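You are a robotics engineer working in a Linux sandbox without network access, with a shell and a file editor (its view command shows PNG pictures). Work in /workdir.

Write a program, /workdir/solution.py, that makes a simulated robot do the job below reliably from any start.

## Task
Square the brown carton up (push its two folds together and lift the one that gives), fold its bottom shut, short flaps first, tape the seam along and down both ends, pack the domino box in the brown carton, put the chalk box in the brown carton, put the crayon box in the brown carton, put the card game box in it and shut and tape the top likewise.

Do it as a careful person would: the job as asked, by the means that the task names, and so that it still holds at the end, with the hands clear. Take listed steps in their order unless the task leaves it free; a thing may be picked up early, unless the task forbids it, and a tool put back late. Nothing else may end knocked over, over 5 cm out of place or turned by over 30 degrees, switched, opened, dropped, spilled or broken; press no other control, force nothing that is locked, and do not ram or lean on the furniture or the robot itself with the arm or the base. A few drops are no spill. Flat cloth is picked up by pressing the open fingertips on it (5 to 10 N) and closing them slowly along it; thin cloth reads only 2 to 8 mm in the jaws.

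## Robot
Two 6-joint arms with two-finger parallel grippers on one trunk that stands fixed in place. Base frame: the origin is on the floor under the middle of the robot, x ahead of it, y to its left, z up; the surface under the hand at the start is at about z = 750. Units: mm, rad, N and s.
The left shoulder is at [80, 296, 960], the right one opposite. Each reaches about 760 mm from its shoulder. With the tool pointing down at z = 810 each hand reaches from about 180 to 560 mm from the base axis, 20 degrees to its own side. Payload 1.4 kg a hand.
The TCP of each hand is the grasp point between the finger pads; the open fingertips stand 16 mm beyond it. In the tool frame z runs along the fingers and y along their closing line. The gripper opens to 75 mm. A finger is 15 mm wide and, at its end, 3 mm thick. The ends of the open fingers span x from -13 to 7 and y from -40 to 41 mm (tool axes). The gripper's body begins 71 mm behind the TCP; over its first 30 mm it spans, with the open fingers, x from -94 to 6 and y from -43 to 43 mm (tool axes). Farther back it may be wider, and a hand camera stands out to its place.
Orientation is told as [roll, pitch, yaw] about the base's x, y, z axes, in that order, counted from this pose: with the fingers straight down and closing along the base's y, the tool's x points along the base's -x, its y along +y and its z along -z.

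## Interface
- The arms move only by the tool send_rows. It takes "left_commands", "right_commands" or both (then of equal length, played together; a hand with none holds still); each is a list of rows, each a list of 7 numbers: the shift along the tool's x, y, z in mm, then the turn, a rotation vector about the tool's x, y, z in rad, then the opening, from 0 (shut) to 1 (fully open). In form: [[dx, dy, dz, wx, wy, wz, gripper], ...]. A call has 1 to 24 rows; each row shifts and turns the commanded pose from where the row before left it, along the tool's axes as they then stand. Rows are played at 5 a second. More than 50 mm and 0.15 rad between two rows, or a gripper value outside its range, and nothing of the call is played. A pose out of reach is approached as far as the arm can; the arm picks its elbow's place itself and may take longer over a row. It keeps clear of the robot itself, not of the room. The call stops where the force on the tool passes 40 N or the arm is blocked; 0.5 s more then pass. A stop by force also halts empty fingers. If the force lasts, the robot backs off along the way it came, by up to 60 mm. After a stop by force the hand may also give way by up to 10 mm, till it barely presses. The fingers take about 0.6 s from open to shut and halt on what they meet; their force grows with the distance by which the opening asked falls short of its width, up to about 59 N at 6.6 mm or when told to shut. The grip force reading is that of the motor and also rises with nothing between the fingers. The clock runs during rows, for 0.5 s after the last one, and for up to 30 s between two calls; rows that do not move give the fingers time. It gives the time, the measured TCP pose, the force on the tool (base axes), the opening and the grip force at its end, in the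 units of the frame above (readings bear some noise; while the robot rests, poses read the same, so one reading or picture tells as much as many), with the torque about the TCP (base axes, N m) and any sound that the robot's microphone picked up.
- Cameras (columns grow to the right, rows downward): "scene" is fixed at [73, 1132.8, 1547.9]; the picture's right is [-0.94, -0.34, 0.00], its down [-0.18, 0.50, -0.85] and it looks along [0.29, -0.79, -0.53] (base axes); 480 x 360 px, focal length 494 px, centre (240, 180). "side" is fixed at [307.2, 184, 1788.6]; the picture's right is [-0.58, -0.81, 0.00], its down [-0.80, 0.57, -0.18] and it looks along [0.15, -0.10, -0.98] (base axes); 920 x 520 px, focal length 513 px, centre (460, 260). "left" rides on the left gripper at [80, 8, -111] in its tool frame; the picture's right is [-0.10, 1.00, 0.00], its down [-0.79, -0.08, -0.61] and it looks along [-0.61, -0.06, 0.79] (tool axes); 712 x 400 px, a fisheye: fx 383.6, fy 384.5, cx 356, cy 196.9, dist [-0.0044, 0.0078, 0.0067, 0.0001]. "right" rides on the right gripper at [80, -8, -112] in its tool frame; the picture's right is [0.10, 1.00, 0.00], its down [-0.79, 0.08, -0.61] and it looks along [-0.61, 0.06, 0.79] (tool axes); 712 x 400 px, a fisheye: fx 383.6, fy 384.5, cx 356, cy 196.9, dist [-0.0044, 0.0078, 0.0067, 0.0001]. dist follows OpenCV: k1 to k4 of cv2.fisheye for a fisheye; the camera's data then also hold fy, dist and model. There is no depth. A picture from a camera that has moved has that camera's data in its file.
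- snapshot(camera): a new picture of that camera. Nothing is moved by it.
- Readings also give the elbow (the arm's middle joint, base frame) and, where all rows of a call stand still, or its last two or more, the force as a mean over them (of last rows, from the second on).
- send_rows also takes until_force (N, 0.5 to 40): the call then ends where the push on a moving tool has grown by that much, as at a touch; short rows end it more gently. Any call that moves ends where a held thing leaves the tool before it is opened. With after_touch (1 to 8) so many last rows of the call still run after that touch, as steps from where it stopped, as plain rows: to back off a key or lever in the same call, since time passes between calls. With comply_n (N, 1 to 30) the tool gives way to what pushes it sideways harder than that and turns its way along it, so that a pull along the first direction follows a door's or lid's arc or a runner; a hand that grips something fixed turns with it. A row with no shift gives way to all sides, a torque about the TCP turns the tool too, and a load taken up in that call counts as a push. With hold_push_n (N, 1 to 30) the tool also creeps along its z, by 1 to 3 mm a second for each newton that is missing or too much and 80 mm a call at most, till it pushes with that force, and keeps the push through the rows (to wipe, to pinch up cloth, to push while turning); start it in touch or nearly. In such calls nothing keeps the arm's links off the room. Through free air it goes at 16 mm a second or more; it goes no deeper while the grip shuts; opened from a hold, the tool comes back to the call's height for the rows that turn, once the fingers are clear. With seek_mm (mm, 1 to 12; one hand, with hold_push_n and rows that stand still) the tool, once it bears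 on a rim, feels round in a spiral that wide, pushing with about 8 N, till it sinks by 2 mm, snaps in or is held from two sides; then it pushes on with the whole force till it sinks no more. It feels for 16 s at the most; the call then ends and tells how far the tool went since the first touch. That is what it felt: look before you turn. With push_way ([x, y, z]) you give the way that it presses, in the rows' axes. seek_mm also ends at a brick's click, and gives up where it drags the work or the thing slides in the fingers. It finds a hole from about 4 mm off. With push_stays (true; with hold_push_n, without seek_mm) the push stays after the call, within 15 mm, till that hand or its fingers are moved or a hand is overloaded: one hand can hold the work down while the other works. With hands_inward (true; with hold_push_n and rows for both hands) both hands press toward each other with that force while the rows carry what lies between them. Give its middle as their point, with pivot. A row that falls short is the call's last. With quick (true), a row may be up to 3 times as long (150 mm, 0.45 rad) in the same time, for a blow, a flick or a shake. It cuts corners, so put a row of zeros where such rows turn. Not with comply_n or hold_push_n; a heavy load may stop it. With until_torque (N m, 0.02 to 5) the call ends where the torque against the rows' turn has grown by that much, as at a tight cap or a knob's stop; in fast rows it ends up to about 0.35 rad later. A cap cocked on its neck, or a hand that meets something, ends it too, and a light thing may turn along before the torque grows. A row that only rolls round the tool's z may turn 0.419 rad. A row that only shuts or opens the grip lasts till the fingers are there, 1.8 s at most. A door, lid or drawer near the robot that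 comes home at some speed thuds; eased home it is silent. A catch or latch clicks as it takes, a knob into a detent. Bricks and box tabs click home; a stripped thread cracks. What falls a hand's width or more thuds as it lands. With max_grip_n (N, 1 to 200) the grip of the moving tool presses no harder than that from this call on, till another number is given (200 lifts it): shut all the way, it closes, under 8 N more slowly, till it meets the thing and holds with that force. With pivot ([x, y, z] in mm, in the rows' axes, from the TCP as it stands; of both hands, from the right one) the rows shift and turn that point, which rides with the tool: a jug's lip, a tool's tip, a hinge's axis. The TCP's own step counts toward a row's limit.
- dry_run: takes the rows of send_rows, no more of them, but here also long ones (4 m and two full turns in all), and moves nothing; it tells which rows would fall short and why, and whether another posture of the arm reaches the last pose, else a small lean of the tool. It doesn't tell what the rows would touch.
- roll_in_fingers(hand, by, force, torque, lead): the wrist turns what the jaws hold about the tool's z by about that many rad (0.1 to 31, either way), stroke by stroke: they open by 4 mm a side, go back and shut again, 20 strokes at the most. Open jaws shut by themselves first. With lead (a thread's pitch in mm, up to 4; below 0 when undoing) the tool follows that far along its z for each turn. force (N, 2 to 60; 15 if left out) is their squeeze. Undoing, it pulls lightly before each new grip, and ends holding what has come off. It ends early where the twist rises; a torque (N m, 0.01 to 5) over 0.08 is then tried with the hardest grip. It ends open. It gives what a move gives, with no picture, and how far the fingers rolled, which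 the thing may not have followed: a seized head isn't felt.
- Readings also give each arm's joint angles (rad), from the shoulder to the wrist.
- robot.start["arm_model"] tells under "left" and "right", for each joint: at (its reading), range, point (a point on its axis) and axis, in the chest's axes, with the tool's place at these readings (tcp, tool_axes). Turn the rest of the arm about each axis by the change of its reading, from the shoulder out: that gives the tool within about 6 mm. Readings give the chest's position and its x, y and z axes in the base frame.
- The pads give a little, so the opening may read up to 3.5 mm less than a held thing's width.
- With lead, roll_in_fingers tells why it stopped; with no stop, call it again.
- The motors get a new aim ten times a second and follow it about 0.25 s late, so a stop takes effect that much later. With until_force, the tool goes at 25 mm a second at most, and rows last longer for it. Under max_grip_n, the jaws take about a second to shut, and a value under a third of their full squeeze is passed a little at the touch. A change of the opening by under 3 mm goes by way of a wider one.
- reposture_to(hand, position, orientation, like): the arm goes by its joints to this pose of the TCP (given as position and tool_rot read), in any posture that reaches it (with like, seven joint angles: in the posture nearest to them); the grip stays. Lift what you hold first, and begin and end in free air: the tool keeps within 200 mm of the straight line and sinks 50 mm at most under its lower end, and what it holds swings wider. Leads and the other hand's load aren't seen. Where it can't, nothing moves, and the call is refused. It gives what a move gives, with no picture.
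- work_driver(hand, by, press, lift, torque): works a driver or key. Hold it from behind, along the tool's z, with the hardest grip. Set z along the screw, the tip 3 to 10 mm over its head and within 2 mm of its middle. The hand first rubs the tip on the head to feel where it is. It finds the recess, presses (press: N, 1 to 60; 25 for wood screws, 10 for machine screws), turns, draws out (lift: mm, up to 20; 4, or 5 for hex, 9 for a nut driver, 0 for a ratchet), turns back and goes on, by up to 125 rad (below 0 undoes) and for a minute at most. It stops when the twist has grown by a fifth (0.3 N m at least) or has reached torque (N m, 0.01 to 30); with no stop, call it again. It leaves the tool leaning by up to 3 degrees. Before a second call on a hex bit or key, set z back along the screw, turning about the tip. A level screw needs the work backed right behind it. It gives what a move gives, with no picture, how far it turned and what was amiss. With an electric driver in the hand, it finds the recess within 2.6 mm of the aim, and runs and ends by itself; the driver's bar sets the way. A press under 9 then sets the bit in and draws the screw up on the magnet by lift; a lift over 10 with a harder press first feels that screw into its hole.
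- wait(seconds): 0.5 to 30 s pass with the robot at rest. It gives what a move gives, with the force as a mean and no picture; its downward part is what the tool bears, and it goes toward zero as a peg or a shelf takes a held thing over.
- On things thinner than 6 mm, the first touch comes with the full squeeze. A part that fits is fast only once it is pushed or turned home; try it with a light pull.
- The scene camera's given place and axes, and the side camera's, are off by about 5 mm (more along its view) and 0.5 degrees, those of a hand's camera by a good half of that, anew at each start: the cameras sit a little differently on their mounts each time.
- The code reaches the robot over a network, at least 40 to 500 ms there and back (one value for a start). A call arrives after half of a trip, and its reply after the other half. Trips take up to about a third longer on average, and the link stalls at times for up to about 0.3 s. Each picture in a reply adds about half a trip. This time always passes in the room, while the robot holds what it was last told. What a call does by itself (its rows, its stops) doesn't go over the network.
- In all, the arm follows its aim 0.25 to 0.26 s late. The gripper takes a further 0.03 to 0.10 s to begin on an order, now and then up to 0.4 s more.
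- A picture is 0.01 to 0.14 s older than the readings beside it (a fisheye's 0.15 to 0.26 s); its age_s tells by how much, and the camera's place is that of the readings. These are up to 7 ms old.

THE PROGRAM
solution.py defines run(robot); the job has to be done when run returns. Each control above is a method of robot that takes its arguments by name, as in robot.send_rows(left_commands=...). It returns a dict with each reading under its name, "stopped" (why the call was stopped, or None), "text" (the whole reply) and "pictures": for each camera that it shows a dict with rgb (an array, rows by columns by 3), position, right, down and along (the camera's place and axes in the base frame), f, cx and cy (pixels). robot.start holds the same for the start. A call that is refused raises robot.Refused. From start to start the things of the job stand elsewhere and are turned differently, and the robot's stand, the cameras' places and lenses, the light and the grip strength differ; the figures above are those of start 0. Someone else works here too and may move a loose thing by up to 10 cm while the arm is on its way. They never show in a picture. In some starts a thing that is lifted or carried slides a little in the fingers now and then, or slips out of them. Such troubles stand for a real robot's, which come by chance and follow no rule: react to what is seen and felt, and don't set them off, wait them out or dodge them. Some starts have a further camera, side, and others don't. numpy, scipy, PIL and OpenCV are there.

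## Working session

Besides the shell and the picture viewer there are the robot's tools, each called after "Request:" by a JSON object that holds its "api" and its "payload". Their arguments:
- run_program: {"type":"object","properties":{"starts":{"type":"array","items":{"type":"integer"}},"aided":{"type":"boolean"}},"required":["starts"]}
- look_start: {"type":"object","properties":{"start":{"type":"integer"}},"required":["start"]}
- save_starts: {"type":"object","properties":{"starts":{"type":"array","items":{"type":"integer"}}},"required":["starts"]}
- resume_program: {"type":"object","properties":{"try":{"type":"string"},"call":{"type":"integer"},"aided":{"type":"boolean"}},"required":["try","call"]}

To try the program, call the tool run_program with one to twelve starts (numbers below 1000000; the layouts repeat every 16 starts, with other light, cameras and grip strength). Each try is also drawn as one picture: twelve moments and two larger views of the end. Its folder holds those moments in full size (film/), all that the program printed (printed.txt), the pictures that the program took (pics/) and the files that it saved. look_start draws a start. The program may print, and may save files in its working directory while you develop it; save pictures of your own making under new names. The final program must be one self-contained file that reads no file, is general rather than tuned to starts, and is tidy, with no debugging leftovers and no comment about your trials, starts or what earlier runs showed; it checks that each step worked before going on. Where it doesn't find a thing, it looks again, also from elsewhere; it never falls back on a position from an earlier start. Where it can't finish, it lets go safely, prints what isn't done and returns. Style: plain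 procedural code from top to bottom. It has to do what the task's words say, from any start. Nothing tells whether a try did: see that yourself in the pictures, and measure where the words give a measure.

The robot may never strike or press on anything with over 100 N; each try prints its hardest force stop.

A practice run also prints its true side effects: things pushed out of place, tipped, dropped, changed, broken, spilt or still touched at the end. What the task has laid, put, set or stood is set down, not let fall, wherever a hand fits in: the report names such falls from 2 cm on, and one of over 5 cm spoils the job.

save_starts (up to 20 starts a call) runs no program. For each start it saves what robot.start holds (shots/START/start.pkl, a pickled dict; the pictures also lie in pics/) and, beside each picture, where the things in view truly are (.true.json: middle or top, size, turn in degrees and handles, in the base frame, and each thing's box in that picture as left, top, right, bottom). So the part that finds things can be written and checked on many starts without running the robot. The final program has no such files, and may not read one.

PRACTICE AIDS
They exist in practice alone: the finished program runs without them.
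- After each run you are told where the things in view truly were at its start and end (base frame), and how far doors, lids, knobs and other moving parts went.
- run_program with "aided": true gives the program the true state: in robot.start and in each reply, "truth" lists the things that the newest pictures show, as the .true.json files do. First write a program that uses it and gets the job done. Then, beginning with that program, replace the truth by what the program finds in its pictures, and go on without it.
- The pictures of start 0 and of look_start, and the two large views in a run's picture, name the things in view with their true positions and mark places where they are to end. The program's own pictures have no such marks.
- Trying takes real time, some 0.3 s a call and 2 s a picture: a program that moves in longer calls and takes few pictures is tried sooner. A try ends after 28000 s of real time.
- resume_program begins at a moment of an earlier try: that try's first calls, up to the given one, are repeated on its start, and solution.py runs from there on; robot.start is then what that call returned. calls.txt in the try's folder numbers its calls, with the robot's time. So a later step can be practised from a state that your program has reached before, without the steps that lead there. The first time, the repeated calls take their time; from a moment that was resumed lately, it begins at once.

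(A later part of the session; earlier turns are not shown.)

Request:
{"api": "run_program", "payload": {"starts": [14,9,0,7,3,5], "aided": true}}

```text
start 14: the program ran to its end; ended at 40 s after 30 calls; force stops 1, the hardest at 40 N; side effects: carton board is still touched; toy carton is still touched; toy carton right is still touched; picture: runs/040_start14/film.png
truly, at the start (base frame, mm): domino box middle [502.0, 206.0, 777.0], turned 116.0 degrees; brown carton inside top [345.0, 30.0, 832.0], turned -90.0 degrees; chalk box middle [300.0, -275.0, 774.0], turned 2.0 degrees; crayon box middle [313.0, 296.0, 773.0], turned -127.0 degrees; card game box middle [499.0, -278.0, 771.0], turned -105.0 degrees; brown carton back bottom flap middle [304.0, -110.0, 770.0], turned to 0.0 degrees (shut 90.0, open 0.0); brown carton left bottom flap middle [308.0, 60.0, 767.0], turned to 0.0 degrees (shut 90.0, open 0.0); brown carton back wall middle [390.0, -110.0, 770.0], turned to 178.0 degrees (shut 90.0, open 0.0); brown carton left wall middle [390.0, 60.0, 767.0], turned to 2.0 degrees (shut 90.0, open 0.0); brown carton front bottom flap middle [304.0, 30.0, 761.0], turned to 0.0 degrees (shut 90.0, open 0.0); black work board middle [390.0, -40.0, 754.0], turned -90.0 degrees; brown carton back top flap middle [476.0, -110.0, 770.0], turned to 0.0 degrees (shut 90.0, open 0.0); brown carton left top flap middle [472.0, 60.0, 767.0], turned to 0.0 degrees (shut 90.0, open 0.0); brown carton front top flap middle [476.0, 30.0, 761.0], turned to 0.0 degrees (shut 90.0, open 0.0); base tier left door middle [368.0, 434.0, 871.0], turned to 0.0 degrees (shut 0.0, open 150.0); red tape gun middle [398.0, -400.0, 788.0], turned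 0.0 degrees
truly, at the end (base frame, mm): brown carton middle [390.0, 20.0, 767.0], turned -90.0 degrees; domino box middle [495.0, 325.0, 777.0], turned -176.0 degrees; brown carton inside top [345.0, 25.0, 839.0], turned -90.0 degrees; chalk box middle [300.0, -275.0, 774.0], turned 2.0 degrees; crayon box middle [313.0, 296.0, 773.0], turned -127.0 degrees; card game box middle [499.0, -278.0, 771.0], turned -105.0 degrees; brown carton left wall middle [389.0, 64.0, 805.0], turned to 31.4 degrees (shut 90.0, open 0.0); brown carton right wall middle [390.0, -138.0, 814.0], turned to 31.4 degrees (shut 90.0, open 0.0); brown carton back wall middle [390.0, -94.0, 852.0], turned to 148.6 degrees (shut 90.0, open 0.0); brown carton left bottom flap middle [307.0, 64.0, 805.0], turned to 0.0 degrees (shut 90.0, open 0.0); brown carton right bottom flap middle [307.0, -138.0, 814.0], turned to 0.1 degrees (shut 90.0, open 0.0); brown carton left top flap middle [472.0, 64.0, 805.0], turned to 0.0 degrees (shut 90.0, open 0.0); brown carton right top flap middle [472.0, -138.0, 814.0], turned to -0.0 degrees (shut 90.0, open 0.0); brown carton back bottom flap middle [303.0, -94.0, 852.0], turned to 0.0 degrees (shut 90.0, open 0.0); brown carton front bottom flap middle [303.0, 20.0, 767.0], turned to 0.3 degrees (shut 90.0, open 0.0); brown carton back top flap middle [476.0, -94.0, 852.0], turned to 0.0 degrees (shut 90.0, open 0.0)
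truly, parts that move: brown carton back bottom flap turns from 90 (shut) to 0 (open) degrees: 0 at the start, 0 to 0 on the way, 0 at the end; brown carton left bottom flap turns from 90 (shut) to 0 (open) degrees: 0 at the start, 0 to 0 on the way, 0 at the end; brown carton back wall turns from 90 (shut) to 0 (open) degrees: 178 at the start, 138.2 to 178 on the way, 148.6 at the end; brown carton left wall turns from 90 (shut) to 0 (open) degrees: 2 at the start, 2 to 41.8 on the way, 31.4 at the end; brown carton front bottom flap turns from 90 (shut) to 0 (open) degrees: 0 at the start, 0 to 0.3 on the way, 0.3 at the end; brown carton back top flap turns from 90 (shut) to 0 (open) degrees: 0 at the start, 0 to 0 on the way, 0 at the end; brown carton left top flap turns from 90 (shut) to 0 (open) degrees: 0 at the start, 0 to 0 on the way, 0 at the end; brown carton front top flap turns from 90 (shut) to 0 (open) degrees: 0 at the start, 0 to 0.1 on the way, 0.1 at the end
step 0 call 0 t 0.0 C 390 -41 766 top 1.00 0.00 0.00 az 90 th 2 b 0 ? 0 0 t 0 ? 0 0
step 1 call 19 t 22.9 C 390 -41 766 top 1.00 0.00 0.00 az 90 th 2 b 0 ? 0 0 t 0 ? 0 0
    if i<(steps_ or len(J.STEPS)): J.STEPS[i]()
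                                   ~~~~~~~~~~^^
  File "c_steps.py", line 308, in square_up
  File "c_steps.py", line 253, in open_tube
  File "c_steps.py", line 245, in raise_corner
  File "a_motion.py", line 258, in move
job.Trouble: stopped in row 4 (left hand): the force on the tool passed its limit at 40 N (the readings are from after the stop); the commanded pose is now the measured one
 C 390 -37 810 top 1.00 0.00 0.00 az 90 th 31 b 0 0 0 0 t 0 ? 0 0

start 9: the program ran to its end; ended at 56 s after 30 calls; force stops 1, the hardest at 40 N; side effects: carton board is still touched; toy carton right is still touched; toy carton left is still touched; picture: runs/040_start9/film.png
truly, at the start (base frame, mm): domino box middle [513.0, 315.0, 777.0], turned -111.0 degrees; brown carton inside top [345.0, 80.0, 832.0], turned -90.0 degrees; chalk box middle [235.0, -83.0, 774.0], turned -96.0 degrees; crayon box middle [234.0, 249.0, 773.0], turned 110.0 degrees; card game box middle [515.0, -232.0, 771.0], turned 25.0 degrees; brown carton back bottom flap middle [304.0, -60.0, 770.0], turned to 0.0 degrees (shut 90.0, open 0.0); brown carton left bottom flap middle [308.0, 110.0, 767.0], turned to 0.0 degrees (shut 90.0, open 0.0); brown carton left wall middle [390.0, 110.0, 767.0], turned to 2.0 degrees (shut 90.0, open 0.0); brown carton back wall middle [390.0, -60.0, 770.0], turned to 178.0 degrees (shut 90.0, open 0.0); brown carton right wall middle [390.0, -90.0, 763.0], turned to 2.0 degrees (shut 90.0, open 0.0); brown carton front bottom flap middle [304.0, 80.0, 761.0], turned to 0.0 degrees (shut 90.0, open 0.0); brown carton left top flap middle [472.0, 110.0, 767.0], turned to 0.0 degrees (shut 90.0, open 0.0); black work board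 middle [390.0, 10.0, 754.0], turned -90.0 degrees; brown carton front top flap middle [476.0, 80.0, 761.0], turned to 0.0 degrees (shut 90.0, open 0.0); brown carton back top flap middle [476.0, -60.0, 770.0], turned to 0.0 degrees (shut 90.0, open 0.0); base tier left door middle [358.0, 484.0, 871.0], turned to 0.0 degrees (shut 0.0, open 150.0)
truly, at the end (base frame, mm): brown carton middle [393.0, 76.0, 768.0], turned -92.0 degrees; domino box middle [519.0, 371.0, 777.0], turned -169.0 degrees; brown carton inside top [348.0, 82.0, 839.0], turned -92.0 degrees; chalk box middle [235.0, -83.0, 774.0], turned -96.0 degrees; crayon box middle [234.0, 249.0, 773.0], turned 110.0 degrees; card game box middle [515.0, -232.0, 771.0], turned 25.0 degrees; brown carton left wall middle [394.0, 119.0, 804.0], turned to 30.2 degrees (shut 90.0, open 0.0); brown carton right wall middle [388.0, -83.0, 814.0], turned to 30.2 degrees (shut 90.0, open 0.0); brown carton back wall middle [389.0, -40.0, 850.0], turned to 149.8 degrees (shut 90.0, open 0.0); brown carton right bottom flap middle [305.0, -80.0, 814.0], turned to -0.0 degrees (shut 90.0, open 0.0); brown carton left bottom flap middle [311.0, 121.0, 804.0], turned to 0.0 degrees (shut 90.0, open 0.0); brown carton left top flap middle [476.0, 116.0, 804.0], turned to 0.0 degrees (shut 90.0, open 0.0); brown carton right top flap middle [470.0, -85.0, 814.0], turned to -0.0 degrees (shut 90.0, open 0.0); brown carton back bottom flap middle [303.0, -37.0, 850.0], turned to 0.0 degrees (shut 90.0, open 0.0); brown carton back top flap middle [475.0, -42.0, 850.0], turned to 0.0 degrees (shut 90.0, open 0.0); brown carton front bottom flap middle [306.0, 78.0, 768.0], turned to 0.0 degrees (shut 90.0, open 0.0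)
truly, parts that move: brown carton back bottom flap turns from 90 (shut) to 0 (open) degrees: 0 at the start, 0 to 0 on the way, 0 at the end; brown carton left bottom flap turns from 90 (shut) to 0 (open) degrees: 0 at the start, 0 to 0 on the way, 0 at the end; brown carton left wall turns from 90 (shut) to 0 (open) degrees: 2 at the start, 2 to 41.3 on the way, 30.2 at the end; brown carton back wall turns from 90 (shut) to 0 (open) degrees: 178 at the start, 138.7 to 178 on the way, 149.8 at the end; brown carton right wall turns from 90 (shut) to 0 (open) degrees: 2 at the start, 2 to 41.3 on the way, 30.2 at the end; brown carton front bottom flap turns from 90 (shut) to 0 (open) degrees: 0 at the start, 0 to 0 on the way, 0 at the end; brown carton left top flap turns from 90 (shut) to 0 (open) degrees: 0 at the start, 0 to 0 on the way, 0 at the end; brown carton front top flap turns from 90 (shut) to 0 (open) degrees: 0 at the start, 0 to 0 on the way, 0 at the end
step 0 call 0 t 0.0 C 390 10 766 top 1.00 0.00 0.00 az 90 th 2 b 0 ? 0 0 t 0 ? 0 0
step 1 call 19 t 33.0 C 390 10 766 top 1.00 -0.00 0.01 az 90 th 2 b 0 -0 0 0 t ? ? ? 0
    if i<(steps_ or len(J.STEPS)): J.STEPS[i]()
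                                   ~~~~~~~~~~^^
  File "c_steps.py", line 308, in square_up
  File "c_steps.py", line 253, in open_tube
  File "c_steps.py", line 245, in raise_corner
  File "a_motion.py", line 258, in move
job.Trouble: stopped in row 4 (left hand): the force on the tool passed its limit at 40 N (the readings are from after the stop); the commanded pose is now the measured one
 C 391 18 809 top 1.00 -0.03 0.00 az 88 th 30 b 0 -0 0 0 t 0 ? 0 0

start 0: the program ran to its end; ended at 106 s after 70 calls; force stops 0; side effects: toy carton is still touched; toy carton left is still touched; picture: runs/040_start0/film.png
truly, at the start (base frame, mm): brown carton middle [480.0, 166.0, 761.0], turned -90.0 degrees; domino box middle [538.0, 413.0, 777.0], turned -88.0 degrees; brown carton inside top [435.0, 166.0, 832.0], turned -90.0 degrees; chalk box middle [390.0, -139.0, 774.0], turned 2.0 degrees; crayon box middle [426.0, 330.0, 773.0], turned -171.0 degrees; card game box middle [562.0, -149.0, 771.0], turned -14.0 degrees; brown carton left bottom flap middle [398.0, 196.0, 767.0], turned to 0.0 degrees (shut 90.0, open 0.0); brown carton front bottom flap middle [394.0, 166.0, 761.0], turned to 0.0 degrees (shut 90.0, open 0.0); brown carton back bottom flap middle [394.0, 26.0, 770.0], turned to 0.0 degrees (shut 90.0, open 0.0); brown carton left wall middle [480.0, 196.0, 767.0], turned to 2.0 degrees (shut 90.0, open 0.0); brown carton back wall middle [480.0, 26.0, 770.0], turned to 178.0 degrees (shut 90.0, open 0.0); black work board middle [480.0, 96.0, 754.0], turned -90.0 degrees; brown carton left top flap middle [563.0, 196.0, 767.0], turned to 0.0 degrees (shut 90.0, open 0.0); brown carton front top flap middle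 [566.0, 166.0, 761.0], turned to 0.0 degrees (shut 90.0, open 0.0); brown carton back top flap middle [567.0, 26.0, 770.0], turned to 0.0 degrees (shut 90.0, open 0.0); base tier left door middle [436.0, 587.0, 871.0], turned to 0.0 degrees (shut 0.0, open 150.0)
truly, at the end (base frame, mm): brown carton middle [479.0, 165.0, 762.0], turned -91.0 degrees; domino box middle [492.0, 457.0, 777.0], turned -159.0 degrees; brown carton inside top [435.0, 166.0, 833.0], turned -91.0 degrees; chalk box middle [350.0, -176.0, 774.0], turned 21.0 degrees; crayon box middle [376.0, 362.0, 773.0], turned -171.0 degrees; card game box middle [580.0, -150.0, 771.0], turned 15.0 degrees; brown carton right wall middle [476.0, -5.0, 763.0], turned to 2.0 degrees (shut 90.0, open 0.0); brown carton left wall middle [480.0, 195.0, 768.0], turned to 2.0 degrees (shut 90.0, open 0.0); brown carton back wall middle [477.0, 25.0, 769.0], turned to 178.0 degrees (shut 90.0, open 0.0); brown carton right bottom flap middle [394.0, -3.0, 763.0], turned to -0.0 degrees (shut 90.0, open 0.0); brown carton left bottom flap middle [397.0, 197.0, 768.0], turned to 0.0 degrees (shut 90.0, open 0.0); brown carton left top flap middle [562.0, 194.0, 768.0], turned to 0.0 degrees (shut 90.0, open 0.0); brown carton back bottom flap middle [391.0, 27.0, 769.0], turned to 0.0 degrees (shut 90.0, open 0.0); brown carton back top flap middle [563.0, 24.0, 769.0], turned to 0.0 degrees (shut 90.0, open 0.0); brown carton front bottom flap middle [393.0, 167.0, 762.0], turned to 0.0 degrees (shut 90.0, open 0.0); brown carton front top flap middle [566.0, 164.0, 762.0], turned to 0.1 degrees (shut 90.0, open 0.0)
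truly, parts that move: brown carton left bottom flap turns from 90 (shut) to 0 (open) degrees: 0 at the start, 0 to 0 on the way, 0 at the end; brown carton front bottom flap turns from 90 (shut) to 0 (open) degrees: 0 at the start, 0 to 0 on the way, 0 at the end; brown carton back bottom flap turns from 90 (shut) to 0 (open) degrees: 0 at the start, 0 to 0 on the way, 0 at the end; brown carton left wall turns from 90 (shut) to 0 (open) degrees: 2 at the start, 2 to 2 on the way, 2 at the end; brown carton back wall turns from 90 (shut) to 0 (open) degrees: 178 at the start, 178 to 178 on the way, 178 at the end; brown carton left top flap turns from 90 (shut) to 0 (open) degrees: 0 at the start, 0 to 0 on the way, 0 at the end; brown carton front top flap turns from 90 (shut) to 0 (open) degrees: 0 at the start, 0 to 0.1 on the way, 0.1 at the end; brown carton back top flap turns from 90 (shut) to 0 (open) degrees: 0 at the start, 0 to 0 on the way, 0 at the end
step 0 call 0 t 0.0 C 480 95 766 top 1.00 0.00 -0.00 az 90 th 2 b 0 ? 0 0 t 0 ? 0 0
step 1 call 62 t 91.2 C 480 96 765 top 1.00 -0.00 -0.00 az 90 th 2 b 0 -0 0 0 t ? ? ? ?
    if i<(steps_ or len(J.STEPS)): J.STEPS[i]()
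                                   ~~~~~~~~~~^^
  File "c_steps.py", line 308, in square_up
  File "c_steps.py", line 247, in open_tube
  File "c_steps.py", line 245, in raise_corner
  File "a_motion.py", line 258, in move
job.Trouble: stopped in row 18 (right hand): the arm was blocked; the commanded pose is now the measured one
 C 478 97 765 top 1.00 -0.02 0.00 az 89 th 2 b 0 -0 0 0 t 0 ? 0 0

start 7: the program ran to its end; ended at 46 s after 31 calls; force stops 1, the hardest at 40 N; side effects: carton board is still touched; toy carton is still touched; toy carton right is still touched; picture: runs/040_start7/film.png
truly, at the start (base frame, mm): brown carton middle [331.0, 82.0, 761.0], turned -96.0 degrees; domino box middle [533.0, 178.0, 777.0], turned 82.0 degrees; brown carton inside top [287.0, 86.0, 832.0], turned -96.0 degrees; chalk box middle [288.0, -311.0, 774.0], turned -109.0 degrees; crayon box middle [433.0, 246.0, 773.0], turned 30.0 degrees; card game box middle [495.0, -323.0, 771.0], turned -69.0 degrees; base tier left door middle [336.0, 387.0, 871.0], turned to 0.0 degrees (shut 0.0, open 150.0); base tier front snap bead middle [445.0, 389.0, 967.0], slid to 0.0 (shut 0.0, open 4.0); brown carton back wall middle [316.0, -57.0, 770.0], turned to 178.0 degrees (shut 90.0, open 0.0); brown carton back bottom flap middle [230.0, -48.0, 770.0], turned to 0.0 degrees (shut 90.0, open 0.0); brown carton left wall middle [334.0, 112.0, 767.0], turned to 2.0 degrees (shut 90.0, open 0.0); brown carton back top flap middle [402.0, -67.0, 770.0], turned to 0.0 degrees (shut 90.0, open 0.0); black work board middle [390.0, -90.0, 754.0], turned -90.0 degrees; brown carton left bottom flap middle [252.0, 121.0, 767.0], turned to 0.0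 degrees (shut 90.0, open 0.0); base tier door frame middle [445.0, 387.0, 846.0], turned to 90.0 degrees (shut 0.0, open 90.0); brown carton left top flap middle [416.0, 103.0, 767.0], turned to 0.0 degrees (shut 90.0, open 0.0)
truly, at the end (base frame, mm): brown carton middle [331.0, 74.0, 766.0], turned -99.0 degrees; domino box middle [533.0, 178.0, 777.0], turned 82.0 degrees; brown carton inside top [288.0, 85.0, 838.0], turned -99.0 degrees; chalk box middle [288.0, -311.0, 774.0], turned -109.0 degrees; crayon box middle [261.0, 277.0, 773.0], turned 29.0 degrees; card game box middle [495.0, -323.0, 771.0], turned -69.0 degrees; brown carton left wall middle [338.0, 119.0, 806.0], turned to 33.6 degrees (shut 90.0, open 0.0); brown carton right wall middle [307.0, -81.0, 814.0], turned to 33.6 degrees (shut 90.0, open 0.0); brown carton left bottom flap middle [257.0, 131.0, 806.0], turned to 0.0 degrees (shut 90.0, open 0.0); brown carton back wall middle [314.0, -36.0, 854.0], turned to 146.4 degrees (shut 90.0, open 0.0); brown carton right bottom flap middle [226.0, -68.0, 814.0], turned to -0.0 degrees (shut 90.0, open 0.0); brown carton left top flap middle [419.0, 106.0, 806.0], turned to 0.0 degrees (shut 90.0, open 0.0); brown carton right top flap middle [389.0, -93.0, 814.0], turned to -0.0 degrees (shut 90.0, open 0.0); brown carton back bottom flap middle [229.0, -23.0, 854.0], turned to 0.0 degrees (shut 90.0, open 0.0); brown carton front bottom flap middle [246.0, 87.0, 766.0], turned to 0.1 degrees (shut 90.0, open 0.0); brown carton back top flap middle [399.0, -49.0, 854.0], turned to 0.0 degrees (shut 90.0, open 0.0)
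truly, parts that move: base tier left door turns from 0 (shut) to 150 (open) degrees: 0 at the start, 0 to 0 on the way, 0 at the end; base tier front snap bead slides from 0 (shut) to 4 (open) mm: 0 at the start, 0 to 0 on the way, 0 at the end; brown carton back wall turns from 90 (shut) to 0 (open) degrees: 178 at the start, 137.2 to 178 on the way, 146.4 at the end; brown carton back bottom flap turns from 90 (shut) to 0 (open) degrees: 0 at the start, 0 to 0 on the way, 0 at the end; brown carton left wall turns from 90 (shut) to 0 (open) degrees: 2 at the start, 2 to 42.8 on the way, 33.6 at the end; brown carton back top flap turns from 90 (shut) to 0 (open) degrees: 0 at the start, 0 to 0 on the way, 0 at the end; brown carton left bottom flap turns from 90 (shut) to 0 (open) degrees: 0 at the start, 0 to 0 on the way, 0 at the end; base tier door frame turns from 0 (shut) to 90 (open) degrees: 90 at the start, 90 to 90 on the way, 90 at the end
step 0 call 0 t 0.0 C 323 12 766 top 0.99 -0.11 -0.00 az 84 th 2 b 0 ? ? 0 t 0 ? ? 0
step 1 call 20 t 26.6 C 323 12 766 top 0.99 -0.11 0.01 az 84 th 2 b 0 -0 0 0 t ? ? ? 0
    if i<(steps_ or len(J.STEPS)): J.STEPS[i]()
                                   ~~~~~~~~~~^^
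  File "c_steps.py", line 308, in square_up
  File "c_steps.py", line 253, in open_tube
  File "c_steps.py", line 245, in raise_corner
  File "a_motion.py", line 258, in move
job.Trouble: stopped in row 4 (left hand): the force on the tool passed its limit at 40 N (the readings are from after the stop); the commanded pose is now the measured one
 C 323 19 810 top 0.99 -0.15 0.00 az 81 th 34 b 0 -0 0 0 t 0 ? 0 0

start 3: the program ran to its end; ended at 64 s after 44 calls; force stops 1, the hardest at 40 N; side effects: carton board is still touched; toy carton is still touched; toy carton right is still touched; picture: runs/040_start3/film.png
truly, at the start (base frame, mm): brown carton middle [440.0, 80.0, 761.0], turned -90.0 degrees; domino box middle [585.0, 321.0, 777.0], turned -88.0 degrees; brown carton inside top [395.0, 80.0, 832.0], turned -90.0 degrees; chalk box middle [302.0, -210.0, 774.0], turned -137.0 degrees; crayon box middle [411.0, 298.0, 773.0], turned -72.0 degrees; card game box middle [509.0, -221.0, 771.0], turned -80.0 degrees; brown carton back bottom flap middle [354.0, -60.0, 770.0], turned to 0.0 degrees (shut 90.0, open 0.0); brown carton left bottom flap middle [358.0, 110.0, 767.0], turned to 0.0 degrees (shut 90.0, open 0.0); brown carton right bottom flap middle [358.0, -90.0, 763.0], turned to -0.0 degrees (shut 90.0, open 0.0); brown carton front bottom flap middle [354.0, 80.0, 761.0], turned to 0.0 degrees (shut 90.0, open 0.0); brown carton left wall middle [440.0, 110.0, 767.0], turned to 2.0 degrees (shut 90.0, open 0.0); brown carton back wall middle [440.0, -60.0, 770.0], turned to 178.0 degrees (shut 90.0, open 0.0); brown carton right wall middle [440.0, -90.0, 763.0], turned to 2.0 degrees (shut 90.0, open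 0.0); black work board middle [440.0, 10.0, 754.0], turned -90.0 degrees; brown carton left top flap middle [522.0, 110.0, 767.0], turned to 0.0 degrees (shut 90.0, open 0.0); base tier left door middle [395.0, 485.0, 871.0], turned to 0.0 degrees (shut 0.0, open 150.0)
truly, at the end (base frame, mm): brown carton middle [442.0, 71.0, 770.0], turned -92.0 degrees; domino box middle [585.0, 321.0, 777.0], turned -88.0 degrees; brown carton inside top [397.0, 79.0, 841.0], turned -92.0 degrees; chalk box middle [302.0, -210.0, 774.0], turned -137.0 degrees; crayon box middle [359.0, 301.0, 773.0], turned -72.0 degrees; card game box middle [572.0, -231.0, 771.0], turned -80.0 degrees; brown carton left wall middle [443.0, 113.0, 802.0], turned to 26.9 degrees (shut 90.0, open 0.0); brown carton right wall middle [437.0, -88.0, 817.0], turned to 26.9 degrees (shut 90.0, open 0.0); brown carton back wall middle [438.0, -47.0, 848.0], turned to 153.1 degrees (shut 90.0, open 0.0); brown carton left bottom flap middle [360.0, 115.0, 802.0], turned to 0.0 degrees (shut 90.0, open 0.0); brown carton right bottom flap middle [354.0, -86.0, 817.0], turned to -0.0 degrees (shut 90.0, open 0.0); brown carton left top flap middle [525.0, 111.0, 802.0], turned to 0.0 degrees (shut 90.0, open 0.0); brown carton right top flap middle [519.0, -91.0, 817.0], turned to -0.0 degrees (shut 90.0, open 0.0); brown carton back bottom flap middle [352.0, -44.0, 848.0], turned to 0.0 degrees (shut 90.0, open 0.0); brown carton front bottom flap middle [355.0, 74.0, 770.0], turned to 0.1 degrees (shut 90.0, open 0.0); brown carton back top flap middle [524.0, -49.0, 848.0], turned to 0.0 degrees (shut 90.0, open 0.0)
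truly, parts that move: brown carton back bottom flap turns from 90 (shut) to 0 (open) degrees: 0 at the start, 0 to 0 on the way, 0 at the end; brown carton left bottom flap turns from 90 (shut) to 0 (open) degrees: 0 at the start, 0 to 0 on the way, 0 at the end; brown carton right bottom flap turns from 90 (shut) to 0 (open) degrees: -0 at the start, -0 to -0 on the way, -0 at the end; brown carton front bottom flap turns from 90 (shut) to 0 (open) degrees: 0 at the start, 0 to 0.1 on the way, 0.1 at the end; brown carton left wall turns from 90 (shut) to 0 (open) degrees: 2 at the start, 2 to 41.4 on the way, 26.9 at the end; brown carton back wall turns from 90 (shut) to 0 (open) degrees: 178 at the start, 138.6 to 178 on the way, 153.1 at the end; brown carton right wall turns from 90 (shut) to 0 (open) degrees: 2 at the start, 2 to 41.4 on the way, 26.9 at the end; brown carton left top flap turns from 90 (shut) to 0 (open) degrees: 0 at the start, 0 to 0 on the way, 0 at the end
step 0 call 0 t 0.0 C 440 10 765 top 1.00 -0.00 0.00 az 90 th 2 b 0 -0 0 0 t 0 ? ? ?
step 1 call 33 t 45.0 C 440 10 765 top 1.00 -0.00 0.00 az 90 th 2 b 0 -0 0 0 t 0 ? ? ?
    if i<(steps_ or len(J.STEPS)): J.STEPS[i]()
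                                   ~~~~~~~~~~^^
  File "c_steps.py", line 308, in square_up
  File "c_steps.py", line 253, in open_tube
  File "c_steps.py", line 245, in raise_corner
  File "a_motion.py", line 258, in move
job.Trouble: stopped in row 4 (left hand): the force on the tool passed its limit at 40 N (the readings are from after the stop); the commanded pose is now the measured one
 C 440 12 809 top 1.00 -0.03 0.00 az 88 th 27 b 0 -0 0 0 t 0 -0 ? 0

start 5: the program ran to its end; ended at 279 s after 138 calls; force stops 0; side effects: none; picture: runs/040_start5/film.png
truly, at the start (base frame, mm): brown carton middle [390.0, 80.0, 761.0], turned -90.0 degrees; domino box middle [474.0, 288.0, 777.0], turned 108.0 degrees; brown carton inside top [345.0, 80.0, 832.0], turned -90.0 degrees; chalk box middle [397.0, -232.0, 774.0], turned 91.0 degrees; crayon box middle [268.0, 286.0, 773.0], turned 16.0 degrees; card game box middle [501.0, -226.0, 771.0], turned 34.0 degrees; brown carton left bottom flap middle [308.0, 110.0, 767.0], turned to 0.0 degrees (shut 90.0, open 0.0); brown carton left wall middle [390.0, 110.0, 767.0], turned to 2.0 degrees (shut 90.0, open 0.0); brown carton front bottom flap middle [304.0, 80.0, 761.0], turned to 0.0 degrees (shut 90.0, open 0.0); brown carton left top flap middle [472.0, 110.0, 767.0], turned to 0.0 degrees (shut 90.0, open 0.0); red tape gun middle [398.0, -350.0, 788.0], turned 0.0 degrees; brown carton front top flap middle [476.0, 80.0, 761.0], turned to 0.0 degrees (shut 90.0, open 0.0); black work board middle [390.0, 10.0, 754.0], turned -90.0 degrees; base tier left door middle [356.0, 481.0, 871.0], turned to 0.0 degrees (shut 0.0, open 150.0); base tier front snap bead middle [465.0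, 487.0, 967.0], slid to 0.0 (shut 0.0, open 4.0); brown carton back bottom flap middle [304.0, -60.0, 770.0], turned to 0.0 degrees (shut 90.0, open 0.0)
truly, at the end (base frame, mm): brown carton middle [251.0, 134.0, 880.0], turned -109.0 degrees; domino box middle [542.0, 300.0, 777.0], turned 109.0 degrees; brown carton inside top [319.0, 110.0, 925.0], turned -109.0 degrees; chalk box middle [305.0, -236.0, 774.0], turned 92.0 degrees; crayon box middle [268.0, 286.0, 773.0], turned 16.0 degrees; card game box middle [501.0, -226.0, 771.0], turned 34.0 degrees; brown carton front bottom flap middle [250.0, 134.0, 967.0], turned to -1.2 degrees (shut 90.0, open 0.0); brown carton left bottom flap middle [338.0, 170.0, 933.0], turned to 80.1 degrees (shut 90.0, open 0.0); brown carton back bottom flap middle [386.0, 80.0, 967.0], turned to -1.6 degrees (shut 90.0, open 0.0); brown carton right bottom flap middle [298.0, 43.0, 932.0], turned to 82.3 degrees (shut 90.0, open 0.0); brown carton left wall middle [351.0, 203.0, 880.0], turned to 87.1 degrees (shut 90.0, open 0.0); brown carton right wall middle [285.0, 11.0, 880.0], turned to 87.1 degrees (shut 90.0, open 0.0); brown carton back wall middle [385.0, 80.0, 880.0], turned to 92.9 degrees (shut 90.0, open 0.0); brown carton front top flap middle [252.0, 133.0, 794.0], turned to 1.2 degrees (shut 90.0, open 0.0); brown carton left top flap middle [351.0, 203.0, 798.0], turned to -0.0 degrees (shut 90.0, open 0.0); brown carton right top flap middle [284.0, 11.0, 798.0], turned to 0.0 degrees (shut 90.0, open 0.0)
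truly, parts that move: brown carton left bottom flap turns from 90 (shut) to 0 (open) degrees: 0 at the start, 0 to 133.5 on the way, 80.1 at the end; brown carton left wall turns from 90 (shut) to 0 (open) degrees: 2 at the start, 2 to 135 on the way, 87.1 at the end; brown carton front bottom flap turns from 90 (shut) to 0 (open) degrees: 0 at the start, -2.3 to 0.4 on the way, -1.2 at the end; brown carton left top flap turns from 90 (shut) to 0 (open) degrees: 0 at the start, 0 to 0 on the way, -0 at the end; brown carton front top flap turns from 90 (shut) to 0 (open) degrees: 0 at the start, 0 to 2.2 on the way, 1.2 at the end; base tier left door turns from 0 (shut) to 150 (open) degrees: 0 at the start, 0 to 0 on the way, 0 at the end; base tier front snap bead slides from 0 (shut) to 4 (open) mm: 0 at the start, 0 to 0 on the way, 0 at the end; brown carton back bottom flap turns from 90 (shut) to 0 (open) degrees: 0 at the start, -3.2 to 0 on the way, -1.6 at the end
step 0 call 0 t 0.0 C 390 9 766 top 1.00 -0.00 -0.00 az 90 th 2 b 0 ? 0 0 t 0 ? 0 ?
step 1 call 33 t 48.1 C 390 10 765 top 1.00 -0.00 -0.00 az 90 th 2 b 0 -0 0 0 t 0 ? 0 ?
step 2 call 65 t 111.4 C 391 58 833 top 1.00 0.00 0.00 az 90 th 90 b 0 -0 0 0 t 0 -0 ? 0
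step 3 call 75 t 132.9 C 354 5 880 top -0.00 0.00 -1.00 az 115 th 102 b 1 -0 0 0 t 0 -0 1 ?
    if i<(steps_ or len(J.STEPS)): J.STEPS[i]()
                                   ~~~~~~~~~~^^
  File "c_steps.py", line 706, in <lambda>
  File "c_steps.py", line 453, in fold_flaps
  File "c_steps.py", line 440, in fold_long_flaps
  File "a_motion.py", line 324, in swing
job.Trouble: the right hand cannot reach
 C 318 107 880 top -0.00 -0.00 -1.00 az 71 th 87 b 80 82 -1 -2 t -0 0 1 ?
```

```bash
cd /workdir; grep -v 'pick_box\|move_box\|survey' runs/040_start14/trace.txt | tail -12 | cut -c1-150; echo; tail -7 runs/040_start0/trace.txt | cut -c1-210; echo; awk '$1>32 && $1<140' runs/040_start5/trace.txt | sed 's/top .* az/az/' | sed 's/ t [-0-9?]* [-0-9?]* [-0-9?]* [-0-9?]* *$//' | cut -c1-150
```

```text
1 t2  l[-1 -0 -1 F 0 -1 -1 w75] r[1 0 -4 F 2 1 1 w75] | C 390 -41 766 top 1.00 -0.00 0.00 az 90 th 2 b 0 ? 0 0 t ? ? ? 0 
20 t26 open_tube:222<square_up:308 l[-1 -2 1 F -2 -0 1 w15] r[0 -1 3 F -1 0 0 w0] | C 390 -41 766 top 1.00 0.00 0.00 az 90 th 2 b 0 ? 0 0 t 0 ? 0 0 
24 t28 open_tube:229<square_up:308 l[1 -0 1 F 0 1 -0 w0] r[2 -0 3 F -1 0 0 w0] | C 390 -40 765 top 1.00 -0.00 0.00 az 90 th 2 b 0 -0 0 0 t 0 ? 0 0 
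25 t30 open_tube:231<square_up:308 l[1 -3 8 F 1 0 2 w0] r[2 -0 4 F -1 -0 3 w0] | C 390 -40 765 top 1.00 -0.00 0.00 az 90 th 2 b 0 -0 0 0 t 0 ? 0 0 
26 t32 open_tube:232<square_up:308 l[0 2 1 F -1 5 3 w0] r[2 4 -1 F 1 -3 3 w0] | C 390 -38 765 top 1.00 0.00 0.00 az 90 th 2 b 0 -0 0 0 t 0 ? 0 0 
27 t35 raise_corner:245<open_tube:247 l[-7 -5 4 F -2 30 -0 w0] r[7 10 4 F -0 -31 3 w0] | C 390 -37 773 top 1.00 0.03 0.00 az 92 th 8 b 0 0 0 0 t 0 ? 0
28 t36 raise_corner:245<open_tube:248 l[-7 -4 3 F -2 30 2 w0] r[7 10 3 F 1 -30 4 w0] | C 390 -37 777 top 1.00 0.03 0.00 az 92 th 12 b 0 0 0 0 t 0 ? 0 
29 t39 raise_corner:245<open_tube:249 l[-3 -1 2 F 1 8 2 w0] r[6 0 2 F 0 -8 4 w0] | C 390 -21 810 top 1.00 0.03 0.00 az 92 th 42 b 0 0 0 0 t 0 ? 0 0 
30 t40 raise_corner:245<open_tube:253 l[0 21 1 F -0 1 1 w0] r[2 9 2 F 1 -2 1 w0] | C 390 -37 810 top 1.00 0.00 0.00 az 90 th 31 b 0 0 0 0 t 0 ? 0 0 st

61 t88 lift_away:78<move_box_clear:167 r[3 1 -2 F 3 2 -0 w75] | C 480 97 765 top 1.00 0.00 -0.00 az 90 th 2 b ? -0 ? 0 t ? -0 0 0 
62 t91 move_box_clear:168<clear_areas:174 r[2 -1 0 F 0 0 1 w75] | C 480 96 765 top 1.00 -0.00 -0.00 az 90 th 2 b 0 -0 0 0 t ? ? ? ? 
63 t94 open_tube:222<square_up:308 l[-1 0 -1 F 4 1 0 w0] r[-0 0 -1 F -2 -1 -0 w0] | C 480 96 765 top 1.00 0.00 0.00 az 90 th 2 b 0 -0 0 0 t 0 -0 ? 0 
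67 t97 open_tube:229<square_up:308 l[2 0 3 F -1 -1 0 w0] r[2 2 4 F 1 1 0 w0] | C 480 96 765 top 1.00 -0.00 0.00 az 90 th 2 b 0 -0 0 0 t 0 ? 0 0 
68 t99 open_tube:231<square_up:308 l[1 -0 7 F -1 0 3 w0] r[1 3 5 F 3 0 1 w0] | C 480 96 765 top 1.00 -0.00 0.00 az 90 th 2 b 0 -0 0 0 t 0 ? 0 0 
69 t101 open_tube:232<square_up:308 l[-1 1 0 F 1 5 2 w0] r[1 5 -1 F -0 -4 -0 w0] | C 480 97 765 top 1.00 -0.00 0.00 az 90 th 2 b 0 -0 0 0 t 0 ? 0 0 
70 t106 raise_corner:245<open_tube:247 l[2 1 2 F -0 1 0 w0] r[-9 -1 -1 F -2 -2 -0 w0] | C 478 97 765 top 1.00 -0.02 0.00 az 89 th 2 b 0 -0 0 0 t 0 ? 0 0 stopped in row 18 (right hand): the arm was blocked; the 

33 t48 move_box_clear:168<clear_areas:174 r[2 -1 -1 F -1 1 -1 w75] | C 390 10 765 az 90 th 2 b 0 -0 0 0
34 t51 open_tube:222<square_up:308 l[2 2 1 F 2 1 1 w15] r[-1 -1 1 F -2 -1 0 w15] | C 390 10 765 az 90 th 2 b 0 -0 ? 0
38 t53 open_tube:229<square_up:308 l[0 1 1 F 1 -0 1 w0] r[1 -1 2 F -1 -0 1 w0] | C 390 10 765 az 90 th 2 b 0 -0 ? 0
39 t55 open_tube:231<square_up:308 l[-0 1 2 F -1 -1 1 w0] r[2 0 4 F 0 0 2 w0] | C 390 10 765 az 90 th 2 b 0 -0 ? 0
40 t57 open_tube:232<square_up:308 l[-0 0 -3 F 2 4 1 w0] r[1 4 -0 F -1 -4 1 w0] | C 390 12 765 az 90 th 2 b 0 -0 ? 0
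41 t61 raise_corner:245<open_tube:247 l[-1 -7 -2 F 0 29 -1 w0] r[3 10 1 F 0 -32 2 w0] | C 391 13 771 az 91 th 7 b 0 -0 ? 0
42 t62 raise_corner:245<open_tube:248 l[-1 -6 -2 F -0 29 -1 w0] r[4 10 2 F 2 -31 3 w0] | C 391 14 776 az 91 th 11 b 0 -0 ? 0
43 t65 raise_corner:245<open_tube:249 l[-0 1 -4 F 1 8 0 w0] r[4 0 0 F 0 -8 4 w0] | C 391 31 810 az 91 th 42 b 0 -0 ? 0
44 t66 raise_corner:245<open_tube:253 l[3 4 -3 F 1 10 -0 w0] r[2 8 4 F 0 -6 3 w0] | C 392 7 812 az 90 th 44 b 0 -0 ? 0
45 t69 raise_corner:245<open_tube:256 l[2 2 -4 F -0 2 0 w0] r[-1 7 -1 F 0 -3 -0 w0] | C 391 69 833 az 90 th 101 b 0 -0 0 0
46 t73 open_tube:263<square_up:308 l[2 2 -4 F 0 1 2 w0] r[0 2 1 F -1 0 0 w0] | C 390 6 811 az 90 th 44 b 0 -0 0 ?
47 t74 open_tube:266<square_up:308 l[-1 -1 -2 F 0 -0 -1 w0] r[-1 -1 -1 F 1 -1 -0 w0] | C 390 6 811 az 90 th 44 b 0 -0 ? 0
48 t77 square_up:311 l[-1 1 -0 F 1 -0 1 w75] r[-2 -1 -3 F -0 -1 -2 w75] | C 390 6 811 az 90 th 44 b 0 -0 0 0
52 t81 set_creases:284<square_up:310 l[-0 1 -0 F -1 -0 0 w4] r[-0 -0 1 F 0 0 1 w40] | C 390 6 811 az 90 th 44 b 0 -0 0 0
53 t82 set_creases:285<square_up:310 l[2 1 3 F -1 0 1 w0] r[2 -0 1 F -0 -0 1 w40] | C 390 6 811 az 90 th 44 b 0 -0 ? 0
54 t84 set_creases:286<square_up:310 l[2 1 3 F -0 1 0 w0] r[2 -1 2 F -1 1 0 w40] | C 390 6 811 az 90 th 44 b 0 -0 ? 0
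55 t86 set_creases:287<square_up:310 l[1 5 -3 F 0 1 0 w0] r[-1 -1 1 F -0 -1 1 w40] | C 390 7 811 az 90 th 43 b 0 -0 ? 0
56 t89 set_creases:288<square_up:310 l[-0 1 -3 F 0 1 -0 w0] r[1 4 5 F -0 -2 4 w40] | C 391 68 833 az 90 th 98 b 0 -0 0 0
57 t92 set_creases:292<square_up:310 l[-1 -1 -2 F -0 -1 0 w0] r[1 6 4 F -0 -0 5 w41] | C 391 69 832 az 90 th 98 b 0 -0 ? 0
58 t94 set_creases:293<square_up:310 r[-2 -13 6 F -1 -8 10 w40] | C 391 108 812 az 90 th 135 b 0 -0 ? 0
59 t103 set_creases:294<square_up:310  | C 391 109 812 az 90 th 135 b 0 -0 ? 0
60 t108 set_creases:295<square_up:310 r[2 0 -1 F 1 1 -0 w40] | C 391 58 833 az 90 th 90 b 0 -0 ? 0
61 t109 set_creases:297<square_up:310 r[-0 -2 -3 F -2 0 -0 w40] | C 391 58 833 az 90 th 90 b 0 -0 ? 0
62 t111 square_up:311 l[2 -0 1 F 1 2 -2 w75] r[3 1 -1 F 0 0 -2 w75] | C 391 58 833 az 90 th 90 b 0 -0 0 0
66 t115 tip_over:343<stand_bottom_up:363 l[2 1 3 F -0 0 1 w70] r[1 1 4 F -2 1 2 w0] | C 391 58 833 az 90 th 90 b 0 -0 ? 0
67 t116 carry:337<tip_over:344 l[3 1 3 F -1 1 0 w70] r[2 1 5 F -1 -0 1 w0] | C 391 58 833 az 90 th 90 b 0 -0 ? 0
68 t119 carry:337<tip_over:345 l[-0 -2 2 F -1 7 0 w70] r[3 1 6 F 1 -5 1 w0] | C 392 59 833 az 91 th 91 b 0 -0 ? 0
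69 t124 carry:337<tip_over:351 l[16 2 3 F -2 2 0 w70] r[-16 4 -1 F -1 -2 -1 w0] | C 356 7 900 az 108 th 122 b 1 -0 0 0
70 t128 carry:337<tip_over:353 l[3 0 2 F -0 1 -1 w70] r[-4 2 4 F 0 -0 0 w0] | C 356 7 880 az 112 th 114 b 1 -0 ? 0
71 t129 carry:337<tip_over:354 l[-1 -0 -1 F 0 -0 -2 w70] r[-0 -0 0 F -4 0 -1 w0] | C 354 5 880 az 115 th 102 b 1 -0 0 0
72 t133 tip_over:357<stand_bottom_up:363 l[2 -0 0 F 2 0 2 w75] r[3 1 -0 F 0 0 1 w75] | C 354 5 880 az 115 th 102 b 1 -0 0 0
76 t136 fold_short_flaps:410<fold_flaps:453 l[0 0 2 F -1 -1 1 w22] r[1 0 2 F 2 2 1 w22] | C 354 5 880 az 115 th 102 b 1 -0 0 0
77 t137 fold_short_flaps:411<fold_flaps:453 l[1 1 3 F 1 1 1 w0] r[2 -1 -0 F 1 0 0 w0] | C 354 5 880 az 115 th 102 b 1 -0 0 0
78 t139 fold_short_flaps:413<fold_flaps:453 l[3 -2 4 F 0 1 0 w0] r[-3 3 0 F 1 -1 0 w0] | C 353 8 881 az 115 th 96 b 3 4 0 0
79 t141 fold_short_flaps:413<fold_flaps:453 l[4 -2 5 F -2 5 2 w0] r[-2 -3 1 F 2 -4 1 w0] | C 354 6 880 az 115 th 95 b 24 17 0 0
80 t142 fold_short_flaps:413<fold_flaps:453 l[2 3 2 F -4 4 4 w0] r[-3 -3 1 F 1 -2 5 w0] | C 354 6 880 az 114 th 95 b 49 46 -2 -2
81 t144 fold_short_flaps:413<fold_flaps:453 l[-1 11 7 F -2 3 9 w0] r[3 -7 8 F 0 -1 5 w0] | C 356 6 880 az 115 th 93 b 73 70 -2 -3
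82 t146 fold_short_flaps:414<fold_flaps:453 l[-3 9 -0 F -1 2 4 w0] r[0 -3 0 F -2 -1 -2 w0] | C 355 5 880 az 115 th 92 b 102 34 -2 -2
83 t148 fold_short_flaps:415<fold_flaps:453 r[-0 -1 1 F 1 -1 -1 w75] | C 355 5 880 az 115 th 92 b 102 34 -2 -2
84 t150 fold_short_flaps:420<fold_flaps:453 l[-20 24 -16 F 0 -0 -1 w0] | C 331 61 910 az 118 th 89 b 58 29 -2 -2
85 t159 fold_short_flaps:421<fold_flaps:453  | C 331 61 910 az 118 th 89 b 58 29 -1 -2
86 t161 fold_short_flaps:422<fold_flaps:453 l[-1 1 -2 F 2 -1 -0 w0] | C 331 68 880 az 116 th 89 b 48 29 -1 -2
87 t163 fold_short_flaps:418<fold_flaps:453 l[3 4 4 F -3 3 -1 w0] | C 331 68 880 az 116 th 89 b 48 29 -1 -2
88 t166 fold_short_flaps:419<fold_flaps:453 l[-1 -2 -5 F 0 -2 4 w0] | C 328 73 880 az 116 th 88 b 48 30 -1 -2
89 t168 fold_short_flaps:420<fold_flaps:453 l[5 -9 -1 F 0 0 0 w0] | C 328 73 880 az 116 th 88 b 48 30 -1 -2
90 t177 fold_short_flaps:421<fold_flaps:453  | C 328 73 880 az 116 th 88 b 48 30 -1 -2
91 t179 fold_short_flaps:422<fold_flaps:453 l[-2 -1 -2 F 2 -2 0 w0] | C 326 76 880 az 116 th 88 b 49 30 -1 -2
92 t180 fold_short_flaps:423<fold_flaps:453 l[-2 0 2 F -2 2 -2 w0] | C 326 76 880 az 116 th 88 b 49 30 -1 -2
93 t182 fold_short_flaps:424<fold_flaps:453 l[3 -1 2 F 0 0 1 w75] | C 326 76 880 az 116 th 88 b 49 30 -1 -2
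97 t186 fold_short_flaps:410<fold_flaps:453 l[0 0 2 F -0 -0 -0 w4] r[-0 -2 1 F -1 -1 -1 w7] | C 326 76 880 az 116 th 88 b 49 30 -1 -2
98 t187 fold_short_flaps:411<fold_flaps:453 l[1 2 3 F 1 -1 0 w0] r[3 -3 1 F 2 1 1 w0] | C 326 76 880 az 116 th 88 b 49 30 -1 -2
99 t188 fold_short_flaps:413<fold_flaps:453 l[2 -2 4 F -0 0 -1 w0] r[-4 6 2 F -0 -0 -0 w0] | C 326 76 880 az 116 th 88 b 49 30 -1 -2
100 t190 fold_short_flaps:413<fold_flaps:453 l[2 -5 3 F -0 0 -0 w0] r[-10 13 -2 F -0 -2 -1 w0] | C 326 76 881 az 116 th 88 b 49 39 -1 -2
101 t192 fold_short_flaps:413<fold_flaps:453 l[-2 -1 -4 F -1 2 0 w0] r[-7 7 -3 F -1 -2 2 w0] | C 325 77 880 az 116 th 88 b 61 58 -1 -2
102 t193 fold_short_flaps:413<fold_flaps:453 l[-8 8 -7 F -1 0 2 w0] r[-4 2 0 F -1 0 3 w0] | C 325 76 880 az 116 th 88 b 98 84 -1 -2
103 t195 fold_short_flaps:414<fold_flaps:453 l[-7 8 -3 F -0 1 2 w0] r[0 1 -0 F -1 -2 -2 w0] | C 325 76 880 az 116 th 88 b 106 42 -1 -1
104 t198 fold_short_flaps:415<fold_flaps:453 r[1 0 2 F 1 -0 1 w75] | C 325 76 880 az 116 th 88 b 106 42 -1 -1
105 t200 fold_short_flaps:420<fold_flaps:453 l[-14 15 -6 F 0 -1 2 w0] | C 302 131 909 az 118 th 88 b 126 36 -1 -1
106 t208 fold_short_flaps:421<fold_flaps:453  | C 302 131 909 az 118 th 88 b 126 36 -1 -1
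107 t210 fold_short_flaps:422<fold_flaps:453 l[1 2 -1 F -0 0 0 w0] | C 315 104 898 az 119 th 88 b 68 32 -1 -1
108 t212 fold_short_flaps:418<fold_flaps:453 l[1 5 3 F -1 1 -0 w0] | C 329 76 884 az 119 th 87 b 61 34 -1 -1
109 t215 fold_short_flaps:419<fold_flaps:453 l[0 4 -2 F 1 -1 3 w0] | C 349 75 880 az 104 th 93 b 61 93 -1 -1
110 t217 fold_short_flaps:420<fold_flaps:453 l[1 -7 4 F -0 2 1 w0] | C 349 62 889 az 107 th 90 b 61 129 -1 -1
111 t226 fold_short_flaps:421<fold_flaps:453  | C 349 62 889 az 107 th 90 b 61 129 -1 -1
112 t227 fold_short_flaps:422<fold_flaps:453 l[-1 -1 -2 F 1 -1 -0 w0] | C 347 65 880 az 107 th 90 b 61 81 -1 -1
113 t228 fold_short_flaps:423<fold_flaps:453 l[-0 0 2 F -2 1 -1 w0] | C 347 65 880 az 107 th 90 b 61 77 -1 -1
114 t230 fold_short_flaps:424<fold_flaps:453 l[1 1 2 F 2 -0 2 w75] | C 347 65 880 az 107 th 90 b 61 77 -1 -1
118 t233 fold_short_flaps:410<fold_flaps:453 l[-1 1 3 F 2 0 1 w20] r[-2 -0 1 F 0 0 1 w30] | C 347 65 880 az 107 th 90 b 61 77 -1 -1
119 t235 fold_short_flaps:411<fold_flaps:453 l[-0 2 5 F 0 1 1 w0] r[1 -2 -1 F -1 -1 -1 w0] | C 347 65 880 az 107 th 90 b 61 77 -1 -1
120 t236 fold_short_flaps:413<fold_flaps:453 l[0 -2 6 F 0 1 0 w0] r[-3 8 2 F -1 -1 -0 w0] | C 347 65 880 az 107 th 90 b 61 77 -1 -1
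121 t238 fold_short_flaps:413<fold_flaps:453 l[-0 -6 3 F 0 0 0 w0] r[-9 18 -2 F -0 -2 0 w0] | C 347 65 880 az 107 th 90 b 61 77 -1 -1
122 t239 fold_short_flaps:413<fold_flaps:453 l[-4 -2 -5 F -1 1 -0 w0] r[-11 11 -7 F 1 -0 0 w0] | C 347 65 880 az 107 th 90 b 61 77 -1 -1
123 t241 fold_short_flaps:413<fold_flaps:453 l[-7 8 -7 F -0 2 2 w0] r[-8 -2 -9 F 1 2 2 w0] | C 347 65 880 az 107 th 90 b 97 95 -1 -1
124 t243 fold_short_flaps:414<fold_flaps:453 l[-7 9 -4 F 0 -0 3 w0] r[-2 -0 1 F -1 -2 0 w0] | C 347 65 880 az 107 th 90 b 106 77 -1 -1
125 t246 fold_short_flaps:415<fold_flaps:453 r[2 1 3 F 1 1 1 w75] | C 347 65 880 az 107 th 90 b 106 77 -1 -1
126 t248 fold_short_flaps:420<fold_flaps:453 l[-12 16 -6 F 2 -1 2 w0] | C 331 114 907 az 107 th 90 b 134 88 -1 -1
127 t256 fold_short_flaps:421<fold_flaps:453  | C 331 114 907 az 107 th 90 b 134 88 -1 -1
128 t258 fold_short_flaps:422<fold_flaps:453 l[-3 0 1 F 1 -1 0 w0] | C 303 109 881 az 75 th 87 b 80 77 -1 -1
129 t260 fold_short_flaps:418<fold_flaps:453 l[-1 4 2 F -3 3 -1 w0] | C 323 106 888 az 72 th 87 b 80 77 -1 -2
130 t263 fold_short_flaps:419<fold_flaps:453 l[-3 1 -1 F -1 -1 2 w0] | C 326 105 890 az 72 th 87 b 80 102 -1 -2
131 t265 fold_short_flaps:420<fold_flaps:453 l[11 -10 14 F -0 2 4 w0] | C 358 92 898 az 69 th 87 b 90 137 -1 -2
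132 t274 fold_short_flaps:421<fold_flaps:453  | C 357 91 897 az 69 th 87 b 90 136 -1 -2
133 t275 fold_short_flaps:422<fold_flaps:453 l[-1 2 -2 F 0 0 0 w0] | C 331 104 889 az 68 th 88 b 80 97 -1 -2
134 t277 fold_short_flaps:423<fold_flaps:453 l[1 2 3 F -0 -1 -1 w0] | C 318 107 880 az 71 th 87 b 80 82 -1 -2
135 t279 fold_short_flaps:424<fold_flaps:453 l[1 -0 4 F 1 0 2 w75] | C 318 107 880 az 71 th 87 b 80 82 -1 -2
```

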